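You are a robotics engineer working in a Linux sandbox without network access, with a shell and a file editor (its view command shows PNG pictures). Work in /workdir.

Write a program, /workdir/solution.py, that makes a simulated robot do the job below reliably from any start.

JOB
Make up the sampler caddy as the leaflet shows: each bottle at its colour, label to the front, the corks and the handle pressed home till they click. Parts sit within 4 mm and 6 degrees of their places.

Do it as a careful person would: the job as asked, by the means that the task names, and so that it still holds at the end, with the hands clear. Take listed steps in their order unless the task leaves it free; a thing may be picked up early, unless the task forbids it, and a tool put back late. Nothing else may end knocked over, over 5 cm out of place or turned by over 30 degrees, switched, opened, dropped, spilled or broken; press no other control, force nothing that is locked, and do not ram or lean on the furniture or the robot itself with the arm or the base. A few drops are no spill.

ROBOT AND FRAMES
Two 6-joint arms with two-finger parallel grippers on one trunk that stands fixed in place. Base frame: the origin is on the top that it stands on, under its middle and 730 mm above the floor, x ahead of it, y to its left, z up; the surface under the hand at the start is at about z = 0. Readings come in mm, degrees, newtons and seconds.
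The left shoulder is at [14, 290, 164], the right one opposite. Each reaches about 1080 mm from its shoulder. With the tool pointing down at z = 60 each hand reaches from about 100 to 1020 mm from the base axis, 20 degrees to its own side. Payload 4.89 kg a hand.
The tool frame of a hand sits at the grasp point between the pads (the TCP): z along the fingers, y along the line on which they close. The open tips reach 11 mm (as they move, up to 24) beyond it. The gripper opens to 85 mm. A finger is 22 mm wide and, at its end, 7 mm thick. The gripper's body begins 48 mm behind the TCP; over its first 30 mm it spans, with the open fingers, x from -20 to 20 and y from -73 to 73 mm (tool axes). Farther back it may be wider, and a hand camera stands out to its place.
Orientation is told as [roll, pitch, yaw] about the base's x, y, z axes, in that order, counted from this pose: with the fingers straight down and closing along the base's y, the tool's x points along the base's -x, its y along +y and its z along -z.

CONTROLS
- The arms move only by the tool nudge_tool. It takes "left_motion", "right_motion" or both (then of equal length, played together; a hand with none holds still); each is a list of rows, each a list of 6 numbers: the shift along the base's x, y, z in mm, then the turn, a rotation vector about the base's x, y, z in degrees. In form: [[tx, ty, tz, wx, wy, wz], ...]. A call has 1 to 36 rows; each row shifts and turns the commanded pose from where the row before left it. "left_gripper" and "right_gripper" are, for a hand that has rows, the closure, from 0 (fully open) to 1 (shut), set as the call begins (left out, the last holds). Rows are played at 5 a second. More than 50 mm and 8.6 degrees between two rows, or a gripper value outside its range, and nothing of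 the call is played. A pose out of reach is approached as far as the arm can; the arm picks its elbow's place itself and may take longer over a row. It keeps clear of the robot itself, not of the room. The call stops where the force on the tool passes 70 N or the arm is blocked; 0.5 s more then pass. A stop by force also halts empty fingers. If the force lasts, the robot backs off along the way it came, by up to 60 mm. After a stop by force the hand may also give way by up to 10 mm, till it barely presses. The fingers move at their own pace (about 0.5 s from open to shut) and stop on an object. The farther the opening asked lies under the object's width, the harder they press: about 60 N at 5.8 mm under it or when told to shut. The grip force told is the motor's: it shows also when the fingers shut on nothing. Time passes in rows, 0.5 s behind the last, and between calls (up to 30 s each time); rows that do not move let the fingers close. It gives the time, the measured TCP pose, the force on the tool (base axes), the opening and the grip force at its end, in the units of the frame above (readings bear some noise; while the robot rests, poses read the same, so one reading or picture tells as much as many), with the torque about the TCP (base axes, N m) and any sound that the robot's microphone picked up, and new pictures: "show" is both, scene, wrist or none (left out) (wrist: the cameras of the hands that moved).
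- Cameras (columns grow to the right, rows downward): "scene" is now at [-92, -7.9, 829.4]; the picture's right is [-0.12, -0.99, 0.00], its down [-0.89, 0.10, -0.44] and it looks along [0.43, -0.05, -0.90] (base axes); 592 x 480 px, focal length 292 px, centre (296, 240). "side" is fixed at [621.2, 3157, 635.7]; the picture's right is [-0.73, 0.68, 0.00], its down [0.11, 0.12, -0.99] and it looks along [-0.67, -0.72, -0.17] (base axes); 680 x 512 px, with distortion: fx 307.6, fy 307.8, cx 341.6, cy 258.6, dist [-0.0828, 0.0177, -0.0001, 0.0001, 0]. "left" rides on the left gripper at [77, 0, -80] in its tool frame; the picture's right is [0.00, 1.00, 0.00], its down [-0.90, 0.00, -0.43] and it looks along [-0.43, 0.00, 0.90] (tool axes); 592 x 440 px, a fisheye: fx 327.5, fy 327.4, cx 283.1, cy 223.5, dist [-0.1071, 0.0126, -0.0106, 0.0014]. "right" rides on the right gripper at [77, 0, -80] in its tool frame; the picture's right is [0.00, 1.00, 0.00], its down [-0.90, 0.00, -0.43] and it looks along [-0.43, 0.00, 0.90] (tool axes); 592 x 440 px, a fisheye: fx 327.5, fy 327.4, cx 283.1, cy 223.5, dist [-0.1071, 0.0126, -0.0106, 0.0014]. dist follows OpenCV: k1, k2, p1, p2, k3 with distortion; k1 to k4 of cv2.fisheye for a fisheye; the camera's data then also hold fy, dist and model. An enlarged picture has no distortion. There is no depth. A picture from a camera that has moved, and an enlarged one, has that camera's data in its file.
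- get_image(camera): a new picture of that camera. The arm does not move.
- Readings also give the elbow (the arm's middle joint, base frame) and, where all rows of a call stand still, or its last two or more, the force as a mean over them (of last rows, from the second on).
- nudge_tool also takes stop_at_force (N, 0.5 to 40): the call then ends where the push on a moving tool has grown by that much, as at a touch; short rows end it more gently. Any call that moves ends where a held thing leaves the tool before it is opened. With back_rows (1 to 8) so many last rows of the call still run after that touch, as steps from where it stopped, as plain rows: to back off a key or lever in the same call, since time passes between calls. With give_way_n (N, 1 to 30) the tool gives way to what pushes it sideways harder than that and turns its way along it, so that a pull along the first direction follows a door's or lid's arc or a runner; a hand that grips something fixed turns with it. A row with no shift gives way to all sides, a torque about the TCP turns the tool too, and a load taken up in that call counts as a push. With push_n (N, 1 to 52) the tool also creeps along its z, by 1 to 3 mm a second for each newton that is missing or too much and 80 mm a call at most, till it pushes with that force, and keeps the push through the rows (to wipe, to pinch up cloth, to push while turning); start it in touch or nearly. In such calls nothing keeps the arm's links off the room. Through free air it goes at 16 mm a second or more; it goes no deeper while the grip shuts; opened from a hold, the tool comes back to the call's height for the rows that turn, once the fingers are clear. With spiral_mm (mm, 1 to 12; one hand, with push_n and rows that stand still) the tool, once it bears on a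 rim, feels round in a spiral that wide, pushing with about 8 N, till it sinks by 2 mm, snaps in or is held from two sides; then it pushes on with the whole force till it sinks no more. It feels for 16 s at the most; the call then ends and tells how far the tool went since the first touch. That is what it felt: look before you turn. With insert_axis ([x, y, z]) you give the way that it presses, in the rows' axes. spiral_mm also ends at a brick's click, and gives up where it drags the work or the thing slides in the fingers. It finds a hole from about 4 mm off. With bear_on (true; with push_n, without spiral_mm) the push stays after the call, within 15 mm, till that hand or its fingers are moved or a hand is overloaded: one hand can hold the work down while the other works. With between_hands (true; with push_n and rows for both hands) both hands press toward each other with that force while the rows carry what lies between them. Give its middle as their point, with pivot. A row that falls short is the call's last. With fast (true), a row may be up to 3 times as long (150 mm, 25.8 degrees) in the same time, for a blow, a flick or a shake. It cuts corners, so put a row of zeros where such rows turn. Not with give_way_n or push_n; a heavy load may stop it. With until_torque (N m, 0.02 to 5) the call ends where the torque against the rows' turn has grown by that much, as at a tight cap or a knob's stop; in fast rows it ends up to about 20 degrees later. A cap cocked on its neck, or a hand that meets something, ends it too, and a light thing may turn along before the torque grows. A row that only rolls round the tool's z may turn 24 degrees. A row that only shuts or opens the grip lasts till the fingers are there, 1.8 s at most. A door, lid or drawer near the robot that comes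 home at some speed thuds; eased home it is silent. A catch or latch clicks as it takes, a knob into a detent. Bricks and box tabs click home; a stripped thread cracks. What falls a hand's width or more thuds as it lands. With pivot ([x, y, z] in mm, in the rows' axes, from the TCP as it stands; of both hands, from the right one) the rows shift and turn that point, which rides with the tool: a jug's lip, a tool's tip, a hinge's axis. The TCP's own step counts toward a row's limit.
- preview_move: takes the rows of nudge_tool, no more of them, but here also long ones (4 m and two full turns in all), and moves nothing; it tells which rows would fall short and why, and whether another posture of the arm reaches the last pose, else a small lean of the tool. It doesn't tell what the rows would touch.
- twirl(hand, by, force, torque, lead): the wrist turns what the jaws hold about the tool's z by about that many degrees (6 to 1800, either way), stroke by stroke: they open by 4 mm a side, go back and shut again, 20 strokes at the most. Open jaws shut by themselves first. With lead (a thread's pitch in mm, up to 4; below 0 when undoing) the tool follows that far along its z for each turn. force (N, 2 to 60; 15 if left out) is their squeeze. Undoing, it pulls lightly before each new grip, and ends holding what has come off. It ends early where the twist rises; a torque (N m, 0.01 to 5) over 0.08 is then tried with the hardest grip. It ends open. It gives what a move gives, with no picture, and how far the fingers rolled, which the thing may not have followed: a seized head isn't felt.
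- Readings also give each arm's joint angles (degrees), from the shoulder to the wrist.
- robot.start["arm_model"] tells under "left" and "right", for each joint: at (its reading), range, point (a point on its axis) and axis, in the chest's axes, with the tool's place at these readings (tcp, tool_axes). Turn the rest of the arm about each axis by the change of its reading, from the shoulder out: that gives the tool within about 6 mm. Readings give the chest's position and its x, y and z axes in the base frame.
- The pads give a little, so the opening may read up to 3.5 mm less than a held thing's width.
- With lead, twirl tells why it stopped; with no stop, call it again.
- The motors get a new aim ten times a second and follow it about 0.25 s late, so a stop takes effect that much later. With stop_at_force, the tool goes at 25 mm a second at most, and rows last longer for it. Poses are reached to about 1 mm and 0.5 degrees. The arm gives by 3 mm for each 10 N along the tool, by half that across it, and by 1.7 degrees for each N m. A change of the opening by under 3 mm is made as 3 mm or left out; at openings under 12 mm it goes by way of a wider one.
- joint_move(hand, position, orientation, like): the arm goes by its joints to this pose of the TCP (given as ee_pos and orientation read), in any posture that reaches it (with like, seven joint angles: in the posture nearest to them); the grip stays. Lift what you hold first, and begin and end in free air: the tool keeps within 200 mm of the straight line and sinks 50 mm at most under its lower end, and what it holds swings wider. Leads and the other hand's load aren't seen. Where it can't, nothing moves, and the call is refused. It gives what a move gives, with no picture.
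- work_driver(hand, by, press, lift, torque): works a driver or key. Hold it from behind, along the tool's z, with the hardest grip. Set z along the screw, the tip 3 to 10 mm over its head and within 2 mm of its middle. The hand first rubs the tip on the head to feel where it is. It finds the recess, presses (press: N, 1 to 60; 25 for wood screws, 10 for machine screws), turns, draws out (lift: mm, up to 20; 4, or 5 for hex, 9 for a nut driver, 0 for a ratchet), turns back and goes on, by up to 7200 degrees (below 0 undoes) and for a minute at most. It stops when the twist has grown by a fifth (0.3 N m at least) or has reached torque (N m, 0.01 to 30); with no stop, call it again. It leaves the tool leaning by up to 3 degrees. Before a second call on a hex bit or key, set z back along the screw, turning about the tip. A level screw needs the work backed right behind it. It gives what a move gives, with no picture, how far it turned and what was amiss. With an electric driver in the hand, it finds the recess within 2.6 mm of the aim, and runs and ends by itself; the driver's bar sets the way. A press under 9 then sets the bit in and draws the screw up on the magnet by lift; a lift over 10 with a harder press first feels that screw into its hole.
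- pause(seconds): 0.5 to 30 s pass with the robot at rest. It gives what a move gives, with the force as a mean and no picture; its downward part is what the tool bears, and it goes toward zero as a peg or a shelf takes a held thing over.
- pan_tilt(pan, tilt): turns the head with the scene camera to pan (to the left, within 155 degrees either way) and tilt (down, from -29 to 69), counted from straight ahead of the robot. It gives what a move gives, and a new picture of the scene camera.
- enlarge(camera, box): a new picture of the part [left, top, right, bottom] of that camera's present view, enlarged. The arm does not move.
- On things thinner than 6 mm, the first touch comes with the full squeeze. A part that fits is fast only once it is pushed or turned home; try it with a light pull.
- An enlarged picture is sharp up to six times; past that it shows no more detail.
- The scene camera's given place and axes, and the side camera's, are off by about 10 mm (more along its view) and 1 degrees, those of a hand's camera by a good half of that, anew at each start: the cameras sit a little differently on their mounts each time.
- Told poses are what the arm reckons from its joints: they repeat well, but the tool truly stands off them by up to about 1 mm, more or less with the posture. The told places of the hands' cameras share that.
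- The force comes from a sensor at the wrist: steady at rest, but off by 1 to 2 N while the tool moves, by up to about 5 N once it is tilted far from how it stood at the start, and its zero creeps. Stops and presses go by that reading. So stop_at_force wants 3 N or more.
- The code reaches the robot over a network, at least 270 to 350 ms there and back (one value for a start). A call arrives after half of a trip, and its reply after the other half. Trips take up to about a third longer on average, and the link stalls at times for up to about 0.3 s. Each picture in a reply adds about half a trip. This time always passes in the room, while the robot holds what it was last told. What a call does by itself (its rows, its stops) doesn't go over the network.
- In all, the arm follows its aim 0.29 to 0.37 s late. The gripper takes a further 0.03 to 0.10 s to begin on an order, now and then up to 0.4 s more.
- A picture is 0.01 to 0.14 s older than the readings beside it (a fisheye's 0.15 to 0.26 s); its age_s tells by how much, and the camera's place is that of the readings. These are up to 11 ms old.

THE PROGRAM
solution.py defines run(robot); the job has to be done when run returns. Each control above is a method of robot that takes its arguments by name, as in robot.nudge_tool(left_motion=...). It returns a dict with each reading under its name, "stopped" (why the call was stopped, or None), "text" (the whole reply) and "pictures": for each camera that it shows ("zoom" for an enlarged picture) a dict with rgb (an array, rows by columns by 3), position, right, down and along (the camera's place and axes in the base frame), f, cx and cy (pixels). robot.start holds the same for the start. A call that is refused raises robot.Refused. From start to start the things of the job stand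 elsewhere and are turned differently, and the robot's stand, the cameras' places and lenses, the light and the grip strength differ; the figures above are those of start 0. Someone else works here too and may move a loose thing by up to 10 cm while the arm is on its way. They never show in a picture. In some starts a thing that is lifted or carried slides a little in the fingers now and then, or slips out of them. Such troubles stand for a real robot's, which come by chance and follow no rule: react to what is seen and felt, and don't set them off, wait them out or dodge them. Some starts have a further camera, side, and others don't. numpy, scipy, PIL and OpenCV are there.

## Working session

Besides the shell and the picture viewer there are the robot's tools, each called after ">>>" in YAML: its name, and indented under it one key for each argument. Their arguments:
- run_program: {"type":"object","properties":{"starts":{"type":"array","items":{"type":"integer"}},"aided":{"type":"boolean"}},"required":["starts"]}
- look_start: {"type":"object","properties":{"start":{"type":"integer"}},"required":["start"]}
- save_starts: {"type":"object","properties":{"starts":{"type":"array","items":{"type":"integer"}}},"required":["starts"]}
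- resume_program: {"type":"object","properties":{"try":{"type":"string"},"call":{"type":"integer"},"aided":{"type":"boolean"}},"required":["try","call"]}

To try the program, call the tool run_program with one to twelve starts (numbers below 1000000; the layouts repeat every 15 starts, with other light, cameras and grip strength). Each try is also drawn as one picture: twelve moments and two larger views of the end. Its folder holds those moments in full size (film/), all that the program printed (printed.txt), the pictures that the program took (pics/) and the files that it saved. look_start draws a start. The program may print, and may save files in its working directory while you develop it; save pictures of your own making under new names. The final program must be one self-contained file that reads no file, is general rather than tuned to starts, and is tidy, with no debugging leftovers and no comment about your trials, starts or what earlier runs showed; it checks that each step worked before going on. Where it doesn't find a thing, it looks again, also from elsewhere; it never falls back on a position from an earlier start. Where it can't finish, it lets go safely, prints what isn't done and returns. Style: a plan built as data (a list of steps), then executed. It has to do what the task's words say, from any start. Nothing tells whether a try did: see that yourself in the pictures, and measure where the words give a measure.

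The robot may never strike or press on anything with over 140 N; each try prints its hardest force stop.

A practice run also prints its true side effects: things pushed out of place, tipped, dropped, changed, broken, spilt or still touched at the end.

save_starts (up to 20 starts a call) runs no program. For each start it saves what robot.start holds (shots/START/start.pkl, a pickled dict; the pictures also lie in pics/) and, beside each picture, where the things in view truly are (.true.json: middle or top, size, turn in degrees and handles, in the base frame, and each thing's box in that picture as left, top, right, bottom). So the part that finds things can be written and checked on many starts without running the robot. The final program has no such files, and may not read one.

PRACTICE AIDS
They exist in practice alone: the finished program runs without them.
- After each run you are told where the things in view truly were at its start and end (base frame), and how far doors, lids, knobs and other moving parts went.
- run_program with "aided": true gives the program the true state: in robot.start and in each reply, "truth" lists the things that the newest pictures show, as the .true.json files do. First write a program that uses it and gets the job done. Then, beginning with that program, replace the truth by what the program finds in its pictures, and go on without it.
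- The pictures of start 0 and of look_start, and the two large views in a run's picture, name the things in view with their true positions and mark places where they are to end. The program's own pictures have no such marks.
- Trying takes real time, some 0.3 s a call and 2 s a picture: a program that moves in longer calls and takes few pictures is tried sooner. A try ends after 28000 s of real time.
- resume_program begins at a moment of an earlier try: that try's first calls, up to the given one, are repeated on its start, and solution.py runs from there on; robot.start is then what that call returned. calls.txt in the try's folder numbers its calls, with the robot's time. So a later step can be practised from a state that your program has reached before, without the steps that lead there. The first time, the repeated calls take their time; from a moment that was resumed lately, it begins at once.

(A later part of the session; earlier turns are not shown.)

```bash
cd /workdir && cat src/10_geometry.py src/20_vision.py
```

```text
import itertools
from dataclasses import dataclass

import cv2
import numpy as np
from scipy.spatial.transform import Rotation

# ---------------------------------------------------------------- geometry (mm, degrees)

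EX, EY, EZ = np.eye(3)
DOWN = np.diag([-1.0, 1.0, -1.0])


def unit(v):
    v = np.asarray(v, float)
    return v / np.maximum(np.linalg.norm(v, axis=-1, keepdims=True), 1e-9)


def wrap(angle, period=360.0):
    return (angle + period / 2) % period - period / 2


def turn(axis, angle):
    return Rotation.from_rotvec(unit(axis) * angle, degrees=True).as_matrix()


def frame(position=(0, 0, 0), axes=None):
    pose = np.eye(4)
    pose[:3, 3] = position
    if axes is not None:
        pose[:3, :3] = axes
    return pose


def upright(x, y, z, yaw=0.0):
    return frame((x, y, z), turn(EZ, yaw))


def twist(step):
    return frame(step[:3], Rotation.from_rotvec(step[3:], degrees=True).as_matrix())


def untwist(pose):
    return np.r_[pose[:3, 3], Rotation.from_matrix(pose[:3, :3]).as_rotvec(degrees=True)]


def inverse(pose):
    return frame(-pose[:3, :3].T @ pose[:3, 3], pose[:3, :3].T)


def apply(pose, points):
    return np.asarray(points, float) @ pose[:3, :3].T + pose[:3, 3]


def shifted(pose, offset):
    return frame(pose[:3, 3] + offset, pose[:3, :3])


def heading(vector):
    return np.degrees(np.arctan2(vector[1], vector[0]))


def angle_between(a, b):
    return np.degrees(np.arccos(np.clip(unit(a) @ unit(b), -1, 1)))


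def pointing_down(yaw, pitch=0.0):
    """Tool axes; at yaw 0 the hand camera is on the robot's side, at pitch 25 it looks straight down."""
    return turn(EZ, yaw) @ turn(EY, pitch) @ DOWN


class Shape:
    """A part as short pieces of visible edge, and the solids that hide edges."""

    def __init__(self, spacing, shortest=np.inf):
        self.spacing, self.shortest = spacing, shortest
        self.points, self.spans = np.zeros((0, 3)), np.zeros((0, 3))
        self.radii, self.facing, self.corners = np.zeros(0), np.zeros((0, 3)), np.zeros((0, 3))
        self.boxes, self.rods = [], []

    def pieces(self, length):
        return max(int(round(length / self.spacing)), 1 + 2 * (length > 2 * self.shortest))

    def add(self, points, spans, radius=0.0, facing=(0, 0, 0), corner=(0, 0, 0)):
        self.points = np.vstack([self.points, points])
        self.spans = np.vstack([self.spans, np.broadcast_to(spans, points.shape)])
        self.facing = np.vstack([self.facing, np.broadcast_to(facing, points.shape)])
        self.corners = np.vstack([self.corners, np.broadcast_to(corner, points.shape)])
        self.radii = np.r_[self.radii, np.full(len(points), radius)]

    def line(self, a, b, **options):
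        a, b = np.array(a, float), np.array(b, float)
        n = self.pieces(np.linalg.norm(b - a))
        self.add(a + np.outer((np.arange(n) + 0.5) / n, b - a), (b - a) / n * 0.4, **options)

    def path(self, corners, closed=False, **options):
        for a, b in zip(corners, corners[1:] + (corners[:1] if closed else [])):
            self.line(a, b, **options)

    def ring(self, centre, radius, axis=EZ, count=20):
        u = unit(np.cross(axis, EY if abs(axis[1]) < 0.9 else EX))
        v = np.cross(axis, u)
        a = np.arange(count)[:, None] * 2 * np.pi / count
        self.add(np.add(centre, radius * (np.cos(a) * u + np.sin(a) * v)),
                 (np.cos(a) * v - np.sin(a) * u) * radius * 0.1)

    def rod(self, a, b, radius, solid=True):
        """A cylinder: its two outlines follow the eye."""
        self.line(a, b, radius=radius)
        self.line(a, b, radius=-radius)
        if solid:
            self.rods.append((np.array(a, float), np.array(b, float), radius))

    def solid(self, a, b):
        self.boxes.append((np.minimum(a, b).astype(float), np.maximum(a, b).astype(float)))

    def box(self, low, high, radius, above=-np.inf):
        """The rounded edges of a box, but for those that lie wholly under a height."""
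        middle, half = np.add(low, high) / 2, np.subtract(high, low) / 2 - radius
        for k, signs in itertools.product(range(3), itertools.product((-1, 1), repeat=2)):
            corner, along = np.insert(signs, k, 0), np.eye(3)[k] * half
            if middle[2] + corner[2] * half[2] > above:
                self.line(middle + corner * half - along, middle + corner * half + along,
                          radius=radius, corner=unit(corner))

    def outline(self, eye):
        """The edge points as seen from eye; those of round things lie where the line of sight grazes them."""
        side = unit(np.cross(self.spans, self.points - eye))
        lean = (side * self.corners).sum(1, keepdims=True)
        rounded = np.where(np.abs(lean) > 0.7, side * np.sign(lean), self.corners)
        return self.points + np.where(self.corners.any(1, keepdims=True), rounded, side) * self.radii[:, None]

    def hides(self, eye, points, margin=-0.35):
        """Which points lie behind this shape's solids, grown by margin."""
        rays = points - eye
        rays = np.where(np.abs(rays) < 1e-9, 1e-9, rays)
        hidden = np.zeros(len(points), bool)
        for low, high in self.boxes:
            a, b = (low - margin - eye) / rays, (high + margin - eye) / rays
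            enter, leave = np.minimum(a, b).max(1), np.maximum(a, b).min(1)
            hidden |= (enter < leave) & (enter < 1) & (leave > 0)
        for start, end, radius in self.rods:
            axis, length = unit(end - start), np.linalg.norm(end - start)
            along, height = rays @ axis + 1e-9, (eye - start) @ axis
            across, offset = rays - np.outer(along, axis), eye - start - height * axis
            square = (across ** 2).sum(1) + 1e-9
            middle = -(across @ offset) / square
            gap = middle ** 2 - (offset @ offset - (radius + margin) ** 2) / square
            half = np.sqrt(np.maximum(gap, 0))
            a, b = (-margin - height) / along, (length + margin - height) / along
            enter = np.maximum(middle - half, np.minimum(a, b))
            leave = np.minimum(middle + half, np.maximum(a, b))
            hidden |= (gap > 0) & (enter < leave) & (enter < 1) & (leave > 0)
        return hidden

    def distance(self, points):
        """How far each point is from this shape's boxes."""
        gaps = [np.linalg.norm(np.maximum(0, np.maximum(low - points, points - high)), axis=1)
                for low, high in self.boxes]
        return np.min(gaps, axis=0)


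class Body:
    """Anything with a pose; that of a held part counts from its hand's tool frame. Fits turn it about pivot."""

    def __init__(self, shape=None, pose=None):
        self.shape, self.hand, self.pivot, self.sunk = shape, None, np.eye(4), 0.0
        self.pose = np.eye(4) if pose is None else pose

    def step(self, by):
        self.pose = self.pose @ self.pivot @ twist(by) @ inverse(self.pivot)

    def away_from(self, pose):
        return untwist(inverse(pose @ self.pivot) @ self.pose @ self.pivot)

# ---------------------------------------------------------------- pictures and model fitting

CAMERA_LEAN = 25.46
CAMERA = frame((77.0, 0.0, -80.0), turn(EY, -CAMERA_LEAN) @ turn(EZ, 90))


def fingertip(opening):
    """How far the finger tips reach beyond the TCP at this opening."""
    return float(np.interp(opening, [0, 20, 30, 42, 55, 70, 85], [24.0, 23.8, 23.0, 21.6, 19.4, 15.8, 11.0]))


def gripper_shape(opening):
    shape, tip = Shape(1), fingertip(opening)
    for side in (-1, 1):
        inner = side * opening / 2
        shape.solid((-11.5, inner, tip - 38), (11.5, inner + side * 8, tip))
        shape.solid((-9, inner + side * 7, tip - 45), (9, inner + side * 15, tip - 8))
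        shape.solid((-18, inner + side * 2, -70), (18, inner + side * 31, tip - 34))
    shape.solid((-20, -40, -110), (20, 40, -48))
    return shape


class Lens:
    """Maps between pixels and the camera's frame, for the fisheye and for enlarged pictures."""

    def __init__(self, picture):
        self.size = np.array(picture["rgb"].shape[1::-1])
        self.focal = np.array([picture["f"], picture.get("fy", picture["f"])])
        self.centre = np.array([picture["cx"], picture["cy"]])
        self.fisheye = picture["dist"] if picture.get("model") == "fisheye" else None

    def bend(self, angle):
        return angle * np.polyval(np.r_[self.fisheye[::-1], 1], angle ** 2)

    def pixels(self, points):
        if self.fisheye is None:
            return points[..., :2] / np.maximum(points[..., 2:], 1.0) * self.focal + self.centre
        radius = np.linalg.norm(points[..., :2], axis=-1, keepdims=True) + 1e-9
        angle = np.minimum(np.arctan2(radius, points[..., 2:]), 1.4)
        return points[..., :2] / radius * self.bend(angle) * self.focal + self.centre

    def inside(self, pixels, border=3):
        good = ((pixels > border) & (pixels < self.size - 1 - border)).all(-1)
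        if self.fisheye is not None:
            good &= np.linalg.norm(pixels - self.centre, axis=-1) < 300
        return good


class Sight:
    """What a hand's camera sees from a pose of the tool. slack takes up the arm's own error in that posture."""

    def __init__(self, hand, tool, lens):
        self.hand, self.mount, self.slack = hand, hand.mount, Body()
        self.tool, self.lens, self.gripper = tool, lens, gripper_shape(hand.opening)

    def camera(self):
        return self.tool @ CAMERA @ self.slack.pose @ self.mount.pose

    def place(self, body):
        """The body's pose in the camera's frame."""
        return inverse(self.camera() if body.hand is None else CAMERA @ self.mount.pose) @ body.pose

    def clear(self, points, others=(), own=None):
        """Which points (camera frame) are in the picture and hidden by nothing."""
        mount = CAMERA @ self.mount.pose
        good = self.lens.inside(self.lens.pixels(points)) & (points[:, 2] > 20)
        good &= ~self.gripper.hides(mount[:3, 3], apply(mount, points), 0.5)
        for other in others:
            if other is not own:
                back = inverse(self.place(other))
                good[good] = ~other.shape.hides(back[:3, 3], apply(back, points[good]), 0.4)
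        return good

    def visible(self, body, others):
        """The body's edge points, and which of them can be seen."""
        shape, place = body.shape, self.place(body)
        eye = inverse(place)[:3, 3]
        points = shape.outline(eye)
        seen = ~shape.hides(eye, points) & (points[:, 2] >= body.sunk) & self.clear(apply(place, points), others, body)
        seen &= (unit(eye - points) * shape.facing).sum(1) >= 0.12 * shape.facing.any(1)
        return points, seen & (np.linalg.norm(np.cross(unit(eye - points), unit(shape.spans)), axis=1) > 0.15)


class View(Sight):
    """A picture that a hand's camera has taken."""

    def __init__(self, picture, hand):
        super().__init__(hand, hand.pose, Lens(picture))
        self.rgb = picture["rgb"]
        self.log = cv2.GaussianBlur(np.log(self.rgb.astype(np.float32) + 25), (0, 0), 0.7)

    def sample(self, image, pixels):
        flat = pixels.reshape(-1, pixels.shape[-2], 2).astype(np.float32)
        values = cv2.remap(image, flat[..., 0], flat[..., 1], cv2.INTER_LINEAR, borderMode=cv2.BORDER_REPLICATE)
        return values.reshape(pixels.shape[:-1] + image.shape[2:])


class Edges:
    """The visible edges of one body in one view, with the picture's contrast across each of them."""

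    def __init__(self, view, body, others, reach):
        self.view, self.body = view, body
        shape, place = body.shape, view.place(body)
        points, seen = view.visible(body, others)
        self.index, self.points = np.flatnonzero(seen), points[seen]
        self.count = len(self.index)
        if not self.count:
            return
        local = apply(place, self.points)
        self.pixels = view.lens.pixels(local)
        span = view.lens.pixels(apply(place, self.points + shape.spans[seen])) - self.pixels
        self.normals = unit(span[:, ::-1] * [1, -1])
        slope = [((view.lens.pixels(local + 0.1 * e) - self.pixels) * self.normals).sum(1) * 10 for e in np.eye(3)]
        self.slope, self.local = np.column_stack(slope), local
        self.scale = np.linalg.norm(self.slope, axis=1)
        self.reach = int(np.clip(np.ceil(reach * np.median(self.scale)), 4, 110))
        across = np.arange(-self.reach - 1, self.reach + 2)
        grid = (self.pixels[:, None, None] + np.linspace(-1, 1, 7)[None, :, None, None] * span[:, None, None]
                + across[None, None, :, None] * self.normals[:, None, None])
        profile = view.sample(view.log, grid).mean(1)
        self.contrast = np.linalg.norm(profile[:, 2:] - profile[:, :-2], axis=2) / 2
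        self.find_peaks()

    def find_peaks(self):
        left, middle, right = self.contrast[:, :-2], self.contrast[:, 1:-1], self.contrast[:, 2:]
        floor = max(0.008, 2.2 * np.percentile(self.contrast, 30))
        peak = (middle >= left) & (middle > right) & (middle > floor)
        fine = 0.5 * (left - right) / np.minimum(left - 2 * middle + right, -1e-9)
        self.offsets = np.arange(1 - self.reach, self.reach) + np.clip(fine, -0.5, 0.5)
        self.strength = np.where(peak, middle / (middle + 3 * floor), 0)

    def jacobian(self, block):
        """Pixels across each edge for each mm and degree of a block's pose; None if they don't follow it."""
        view = self.view
        if block is self.body:
            slope = self.slope @ (view.place(block) @ block.pivot)[:3, :3]
            return np.c_[slope, np.radians(np.cross(apply(inverse(block.pivot), self.points), slope))]
        if block is view.mount or (block is view.slack and self.body.hand is None):
            return -np.c_[self.slope, np.radians(np.cross(self.local, self.slope))]
        return None

    def match(self, expected, spread):
        """Each edge's likeliest place near the expected offset, and how far it is to be trusted."""
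        sigma = np.maximum(spread * self.scale, 0.7)[:, None]
        weights = self.strength * np.exp(-0.5 * ((self.offsets - expected[:, None]) / sigma) ** 2)
        rows, best = np.arange(self.count), weights.argmax(1)
        return self.offsets[rows, best], weights[rows, best]

    def score_table(self, spread):
        sigma = max(spread * np.median(self.scale), 0.8)
        table, width = np.zeros_like(self.strength), int(2.5 * sigma)
        padded = np.pad(self.strength, ((0, 0), (width, width)))
        for k in range(2 * width + 1):
            table = np.maximum(table, padded[:, k:k + table.shape[1]] * np.exp(-0.5 * ((k - width) / sigma) ** 2))
        return np.pad(table, ((0, 0), (1, 1)))


def edges_of(views, bodies, others, reach):
    found = [Edges(view, body, list(bodies) + list(others), reach) for view in views for body in bodies]
    return [edges for edges in found if edges.count]


def search(views, body, ranges, others=(), spread=0.8):
    """Move the body to where its edges match best, within ranges (mm and degrees, its own axes)."""
    ranges = np.array(ranges, float)
    lever = np.abs(apply(inverse(body.pivot), body.shape.points)).max()
    found = edges_of(views, [body], others, ranges[:3].max() * 1.2 + np.radians(ranges[3:].max()) * lever + 2)
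    if not found:
        return
    random, best = np.random.default_rng(0), np.zeros((1, 6))
    for share, width, count in ((1, 2, 6000), (0.25, 1.4, 3000), (0.08, 1, 2000)):
        steps = best[random.integers(len(best), size=count)] + random.uniform(-1, 1, (count, 6)) * ranges * share
        steps = np.clip(np.vstack([best, steps]), -ranges, ranges)
        scores = np.zeros(len(steps))
        for edges in found:
            table = edges.score_table(spread * width)
            column = np.rint(steps @ edges.jacobian(body).T).astype(int) + edges.reach
            scores += table[np.arange(edges.count), np.clip(column, 0, 2 * edges.reach)].sum(1)
        best = steps[np.argsort(-scores)[:20]]
    body.step(best[0])


def refine(views, bodies, freedom, others=(), spreads=(1.2, 0.6, 0.3, 0.2)):
    """Least squares on matched edges. freedom: (body or mount, expected pose, its standard deviations)."""
    prior = np.concatenate([1 / np.square(sigma) for _, _, sigma in freedom])
    for spread in spreads:
        found = edges_of(views, bodies, others, 3 * spread + 1)
        slopes = []
        for edges in found:
            parts = [edges.jacobian(block) for block, _, _ in freedom]
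            slopes.append(np.hstack([np.zeros((edges.count, 6)) if part is None else part for part in parts]))
        away = np.concatenate([block.away_from(expected) for block, expected, _ in freedom])
        step = np.zeros(len(prior))
        for _ in range(6):
            normal, pull = np.diag(prior), -prior * away
            for edges, slope in zip(found, slopes):
                offsets, weights = edges.match(slope @ step, spread)
                weights = weights / (0.6 ** 2 + (0.25 * edges.scale) ** 2)
                normal += slope.T @ (slope * weights[:, None])
                pull += slope.T @ (weights * offsets)
            step = np.linalg.solve(normal, pull)
        for k, (block, _, _) in enumerate(freedom):
            block.step(step[6 * k:6 * k + 6])


def support(views, body, others=(), tolerance=0.5):
    """The share of the body's visible edges that the pictures show where they should be."""
    hits = total = 0
    for edges in edges_of(views, [body], others, 4):
        near = np.abs(edges.offsets) < np.maximum(tolerance * edges.scale, 1.0)[:, None]
        hits += np.minimum((edges.strength * near).max(1) / 0.4, 1).sum()
        total += edges.count
    return float(hits / max(total, 8))
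```

```bash
cd /workdir && cat src/30_parts.py src/40_hand.py
```

```text
# ---------------------------------------------------------------- the parts (origin under the middle, front to -y)

PITCH, FLOOR, WALL, POST, PIN_X = 47.1, 8.0, 44.8, 112.0, 100.65
BOTTLE_HEIGHT, YOKE_THICK, STEM, PIN = 135.0, 5.8, 14.7, 19.5


def caddy_shape():
    shape = Shape(6)
    length, width, inner, gap, groove, depth = 109.5, 29.95, 91.8, 21.4, 3.12, 3.4
    for k in (-1, 1):
        shape.path([(k * length, -width, POST), (k * length, width, POST),
                    (k * inner, width, POST), (k * inner, -width, POST)], closed=True)
        shape.ring((k * PIN_X, 0, POST), 4.63, count=12)
        shape.solid((k * inner, -width, 0), (k * length, width, POST))
        shape.solid((-inner, k * (gap + depth), 0), (inner, k * width, WALL))
        shape.line((k * length, -width, 3), (k * length, width, 3))
        shape.line((-length, k * width, 3), (length, k * width, 3))
        shape.line((k * inner, -gap, FLOOR), (k * inner, gap, FLOOR))
        shape.line((-inner, k * width, WALL), (inner, k * width, WALL))
        for j in (-1, 1):
            shape.line((k * length, j * width, 3), (k * length, j * width, POST))
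            shape.line((k * inner, j * width, WALL), (k * inner, j * width, POST))
        ends = [-inner, -PITCH - groove, -PITCH + groove, -groove, groove, PITCH - groove, PITCH + groove, inner]
        for a, b in zip(ends[::2], ends[1::2]):
            shape.line((a, k * gap, WALL), (b, k * gap, WALL))
            shape.line((a, k * gap, FLOOR), (b, k * gap, FLOOR))
            shape.solid((a, k * gap, 0), (b, k * width, WALL))
        for x in (-PITCH, 0, PITCH):
            shape.path([(x - groove, k * gap, WALL), (x - groove, k * (gap + depth), WALL),
                        (x + groove, k * (gap + depth), WALL), (x + groove, k * gap, WALL)])
    shape.solid((-inner, -width, 0), (inner, width, FLOOR))
    return shape


def divider_shape():
    shape = Shape(6, 1)
    shape.box((-2.43, -23.55, 3), (2.43, 23.55, 58.5), 0.3)
    shape.solid((-2.4, -23.5, 3), (2.4, 23.5, 58.4))
    return shape


def bottle_shape():
    shape = Shape(6)
    shape.box((-17.4, -17.4, 6), (17.4, 17.4, 88), 2, above=20)
    shape.box((-20.1, -20.1, 0), (20.1, 20.1, 90), 4.5, above=20)
    shape.solid((-16.9, -16.9, 6), (16.9, 16.9, 87.5))
    shape.rod((0, 0, 103), (0, 0, 133), 10.5, solid=False)
    shape.ring((0, 0, BOTTLE_HEIGHT + 0.2), 8.45, count=16)
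    shape.ring((0, 0, BOTTLE_HEIGHT + 0.2), 9.0, count=16)
    shape.spacing = 3
    for x in (-15, 15):
        shape.line((x, -20.4, 41.4), (x, -20.4, 83.2), facing=-EY)
    for z in (41.4, 46.3, 74.3, 83.2):
        shape.line((-15, -20.4, z), (15, -20.4, z), facing=-EY)
    return shape


def yoke_shape():
    shape = Shape(8)
    shape.box((-109.5, -21, 0), (109.5, 21, YOKE_THICK), 0.3)
    shape.solid((-109.5, -21, 0), (109.5, 21, YOKE_THICK))
    for k in (-1.5, -0.5, 0.5, 1.5):
        shape.ring((k * PITCH, 0, YOKE_THICK), 12.25)
    for k in (-1, 1):
        shape.ring((k * PIN_X, 0, YOKE_THICK), 5.5, count=12)
    return shape


def cork_shape():
    shape = Shape(4)
    shape.ring((0, 0, 27), 13.4, count=24)
    shape.ring((0, 0, 26), 14.4, count=24)
    shape.ring((0, 0, STEM), 14.4, count=24)
    shape.rod((0, 0, STEM), (0, 0, 26), 14.4)
    shape.rod((0, 0, 2), (0, 0, STEM), 7)
    return shape


def handle_shape():
    shape, height, bend = Shape(6), 94.5, 16
    shape.rod((-41, 0, height), (41, 0, height), 9.9)
    for k in (-1, 1):
        shape.ring((k * 45.15, 0, height), 7.4, axis=EX, count=12)
        shape.rod((k * 47, 0, height), (k * (PIN_X - bend), 0, height), 3.85)
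        arc = [(k * (PIN_X - bend + bend * np.sin(a)), 0, height - bend + bend * np.cos(a))
               for a in np.linspace(0, np.pi / 2, 5)]
        for a, b in zip(arc, arc[1:]):
            shape.rod(a, b, 3.85)
        shape.rod((k * PIN_X, 0, PIN + 8), (k * PIN_X, 0, height - bend), 3.85)
        shape.rod((k * PIN_X, 0, 4), (k * PIN_X, 0, PIN), 3.9)
        shape.rod((k * PIN_X, 0, PIN), (k * PIN_X, 0, PIN + 4.8), 7.95)
        shape.ring((k * PIN_X, 0, PIN), 7.95, count=16)
        shape.ring((k * PIN_X, 0, PIN + 4.8), 7.95, count=16)
    return shape


@dataclass(eq=False)
class Kind:
    """What all parts of one kind share. Heights count from the part's foot, entry from the table."""
    name: str
    shape: Shape
    rest: float
    height: float
    symmetry: tuple = (0,)
    width: float = 0.0
    tips: float = 0.0
    grip_yaws: tuple = ()
    entry: float = 0.0
    racked: float = 0.0


AROUND = tuple(range(0, 360, 30))
CADDY = Kind("caddy", caddy_shape(), 0.0, POST, (0, 180))
DIVIDER = Kind("divider", divider_shape(), 8.0, 58.0, (0, 180), 5.0, 45.0, (90, -90), WALL, 16.0)
BOTTLE = Kind("bottle", bottle_shape(), 8.0, BOTTLE_HEIGHT, (0,), 21.0, 110.0, (90, 70, 110, 45, 135), 66.0)
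YOKE = Kind("yoke", yoke_shape(), 16.0, YOKE_THICK, (0, 180), 42.0, -3.0, (0, 180), FLOOR + BOTTLE_HEIGHT)
CORK = Kind("cork", cork_shape(), 9.3, 27.0, AROUND, 28.6, STEM + 1.5, AROUND, FLOOR + BOTTLE_HEIGHT, STEM - 0.5)
HANDLE = Kind("handle", handle_shape(), 8.5, 104.5, (0, 180), 19.8, 82.5, (0, 180), POST + YOKE_THICK, PIN - 0.5)


class Part(Body):
    def __init__(self, kind, name, pose=None):
        super().__init__(kind.shape)
        self.kind, self.name, self.pose, self.slot = kind, name, pose, None
        self.sunk = kind.racked

    def world(self):
        return self.pose if self.hand is None else self.hand.pose @ self.pose

    def points(self):
        return apply(self.world(), self.shape.points)


# ---------------------------------------------------------------- the arms

UPPER_ARM, FOREARM, SIDE_OFFSET, WRIST_LINK, TOOL_LENGTH = 425.0, 392.0, 134.0, 100.0, 242.0
FULL_SPAN, FULL_OPENING = 808.0, 85.0


class Fault(Exception):
    """Something went wrong that another try may mend."""


def between(a, b, share):
    axes = Rotation.from_rotvec(share * Rotation.from_matrix(b[:3, :3] @ a[:3, :3].T).as_rotvec()).as_matrix()
    return frame(a[:3, 3] + share * (b[:3, 3] - a[:3, 3]), axes @ a[:3, :3])


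def row(a, b):
    return np.r_[b[:3, 3] - a[:3, 3], Rotation.from_matrix(b[:3, :3] @ a[:3, :3].T).as_rotvec(degrees=True)]


def apart(a, b):
    """Distance and angle between two poses."""
    step = row(a, b)
    return np.linalg.norm(step[:3]), np.linalg.norm(step[3:])


def paced(curve, step):
    """Poses along curve(0..1), one a row, that start and end gently."""
    shares = np.linspace(0, 1, 31)
    poses = [curve(share) for share in shares]
    lengths = np.r_[0, np.cumsum([np.max(np.divide(apart(a, b), (step, 7.5))) for a, b in zip(poses, poses[1:])])]
    if lengths[-1] < 1e-3:
        return []
    speeds = [0.4, 0.45, 0.15] if lengths[-1] < 1 else [0.3, 0.7] + [1] * int(lengths[-1] - 1) + [0.7, 0.35, 0.1, 0]
    if sum(speeds) < lengths[-1]:
        speeds.insert(2, 1)
    return [curve(np.interp(at, lengths, shares)) for at in np.cumsum(speeds) / sum(speeds) * lengths[-1]]


def line(start, end, step):
    return paced(lambda share: between(start, end, share), step)


class Hand:
    """An arm with its gripper and camera. A posture is azimuth, reach, TCP height, pitch, roll and spin."""

    def __init__(self, robot, name, elbow_room):
        self.robot, self.name, self.elbow_room = robot, name, elbow_room
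        self.side = 1 if name == "left" else -1
        self.base = np.add(robot.start["chest position"], robot.start["arm_model"][name]["point"][0])
        self.lens, self.mount, self.calibrated = Lens(robot.start["pictures"][name]), Body(), False
        self.heard = []
        self.read(robot.start)
        self.aim = self.pose

    def read(self, reply):
        axes = Rotation.from_euler("xyz", reply[self.name + "_orientation"], degrees=True).as_matrix() @ DOWN
        self.pose = frame(reply[self.name + "_ee_pos"], axes)
        self.opening, self.force = reply[self.name + "_width"], np.array(reply[self.name + "_wrist_force"])
        self.reply = reply
        self.heard += [str(reply["heard"])] if reply.get("heard") else []

    def posture(self, pose):
        wrist = pose[:3, 3] - TOOL_LENGTH * pose[:3, 2] - self.base
        reach = np.sqrt(max(wrist[:2] @ wrist[:2] - SIDE_OFFSET ** 2, 1))
        azimuth = heading(wrist) + self.side * heading((reach, SIDE_OFFSET))
        angles = Rotation.from_matrix(turn(EZ, -azimuth) @ pose[:3, :3] @ DOWN).as_euler("YXZ", degrees=True)
        return np.r_[azimuth, reach, pose[2, 3], angles]

    def pose_at(self, posture):
        swing = turn(EZ, posture[0])
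        axes = swing @ Rotation.from_euler("YXZ", posture[3:], degrees=True).as_matrix() @ DOWN
        position = self.base + swing @ (posture[1], -self.side * SIDE_OFFSET, 0) + TOOL_LENGTH * axes[:, 2]
        return frame(np.r_[position[:2], posture[2]], axes)

    def forearm_end(self, posture):
        """Where the forearm ends, outward and upward from the shoulder."""
        pitch, roll = np.radians(posture[3:5])
        height = posture[2] + TOOL_LENGTH * np.cos(pitch) * np.cos(roll) - self.base[2]
        return np.array([posture[1] - WRIST_LINK * np.cos(pitch), height + WRIST_LINK * np.sin(pitch)])

    def strain(self, pose):
        """A cost for poses that stretch the arm, crowd it, or swing the elbow out behind the robot."""
        posture = self.posture(pose)
        end = self.forearm_end(posture)
        span = np.linalg.norm(end)
        if not 170 < span < FULL_SPAN or abs(posture[5]) > 165 or abs(posture[4]) > 55 or abs(posture[0]) > 150:
            return np.inf
        slope = np.radians(heading(end)) + np.arccos((UPPER_ARM ** 2 + span ** 2 - FOREARM ** 2) / (2 * UPPER_ARM * span))
        back = max(0, -UPPER_ARM * np.cos(slope))
        outward = -self.side * back * np.sin(np.radians(posture[0]))
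        tool = (apply(pose, [(0, 0, -60), (0, 0, -150), (0, 0, -TOOL_LENGTH), (65, 0, -85)]) - self.base)
        tool = tool @ turn(EZ, posture[0]) + (0, self.side * SIDE_OFFSET, 0)
        upper_arm = np.array([np.cos(slope), 0, np.sin(slope)])
        gaps = np.linalg.norm(tool - np.outer(np.clip(tool @ upper_arm, 0, UPPER_ARM), upper_arm), axis=1)
        excess = [(back - 120) / 120, (outward - self.elbow_room) / 20, (span - 785) / 25, (145 - gaps.min()) / 15,
                  (abs(posture[5]) - 150) / 12]
        return float(np.square(np.maximum(excess, 0)).sum())

    def leg(self, start, end):
        """A curve between two postures: a chord that neither nears the base nor leaves the arm's reach."""
        ends = [posture[1] * np.exp(1j * np.radians(posture[0])) for posture in (start, end)]

        def curve(share):
            posture, point = start + share * (end - start), ends[0] + share * (ends[1] - ends[0])
            posture[:2] = np.angle(point, deg=True), max(abs(point), min(start[1], end[1]))
            outward, upward = self.forearm_end(posture)
            posture[1] -= max(0, outward - np.sqrt(max((FULL_SPAN + 2) ** 2 - upward ** 2, 0)))
            return self.pose_at(posture)
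        return curve

    def route(self, start, target, height, step=42):
        first, last = self.posture(start), self.posture(target)
        stops = [first] + [np.r_[p[:2], max(p[2], height), p[3:]] for p in (first, last)] + [last]
        return [pose for a, b in zip(stops, stops[1:]) for pose in paced(self.leg(a, b), step)]

    def rows(self, poses):
        return {self.name + "_motion": [row(a, b).tolist() for a, b in zip([self.aim] + poses, poses)]}

    def reaches(self, poses):
        """Ask the robot whether it can follow these poses."""
        poses = [poses[k] for k in np.unique(np.linspace(0, len(poses) - 1, 30).round().astype(int))]
        try:
            return "every row is in reach" in self.robot.preview_move(**self.rows(poses))["text"]
        except self.robot.Refused:
            return False

    def play(self, poses, opening=None, **options):
        """Drive the tool through poses, one a row. False if it did not get to the last."""
        if opening is not None:
            options[self.name + "_gripper"] = float(np.clip(1 - opening / FULL_OPENING, 0, 1))
        for first in range(0, len(poses), 36):
            chunk = poses[first:first + 36]
            self.read(self.robot.nudge_tool(**self.rows(chunk), **options))
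            note_call(self, chunk, options)  # dev
            distance, angle = apart(self.pose, chunk[-1])
            self.aim = self.pose if self.reply["stopped"] or distance > 1.3 or angle > 0.8 else chunk[-1]
            if self.reply["stopped"] or distance > 4:
                return False
        return True

    def fingers(self, opening):
        self.play([self.aim], opening)

    def move(self, target, step=30, opening=None):
        return self.play(line(self.aim, target, step) + [target], opening)

    def creep(self, stages, force):
        """Go through (pose, mm a row) stages. False if the tool met something on the way."""
        poses = [self.aim]
        for target, step in stages:
            start, count = poses[-1], int(np.ceil(np.max(np.divide(apart(poses[-1], target), (step, 2))) + 1e-6))
            poses += [between(start, target, (k + 1) / count) for k in range(count)]
        return self.play(poses[1:], stop_at_force=force)

    def push(self, force, rows, **options):
        """Bear down with this force. The arm gives under it, so its aim ends up below the tool."""
        self.play([self.aim] * rows, push_n=force, insert_axis=[0, 0, -1], **options)
        self.aim = shifted(self.pose, (0, 0, 0 if self.reply["stopped"] else -0.3 * max(self.force[2], 0)))

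    def settle(self, target):
        """Go to a pose close by as exactly as the arm can."""
        for _ in range(3):
            self.move(target)
            error = np.abs(row(self.pose, target))
            if error[:2].max() < 0.65 and error[2] < 1.5 and error[3:].max() < 0.45:
                return
            self.aim = self.pose

    def travel(self, target, height, opening=None, lift=0):
        """Go to a pose by way of this height, after easing straight up by lift."""
        start = shifted(self.aim, (0, 0, lift))
        distance, angle = apart(start, target)
        way = line(start, target, 30) if distance < 25 and angle < 20 else self.route(start, target, height)
        if not self.play(line(self.aim, start, 10)[:-3] + way + [target], opening):
            raise Fault(f"the {self.name} hand did not get through: {self.reply['stopped']}")

    def look(self, points=None, margin=12):
        """A picture, enlarged round these points (base frame) if they leave room for that."""
        box = None
        if points is not None:
            pixels = self.lens.pixels(apply(inverse(self.pose @ CAMERA @ self.mount.pose), points))
            pixels = np.clip(pixels, 0, self.lens.size - 1)
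            half = max(np.ptp(pixels, axis=0).max() / 2 + margin, 50)
            if half < 190:
                middle = np.clip((pixels.min(0) + pixels.max(0)) / 2, half, self.lens.size - 1 - half)
                box = [int(v) for v in np.r_[middle - half, middle + half]]
        if box is None:
            picture = self.robot.get_image(camera=self.name)
        else:
            picture = self.robot.enlarge(camera=self.name, box=box)
        view = View(picture["pictures"]["zoom" if box else self.name], self)
        note_view(view, picture)  # dev
        return view
```

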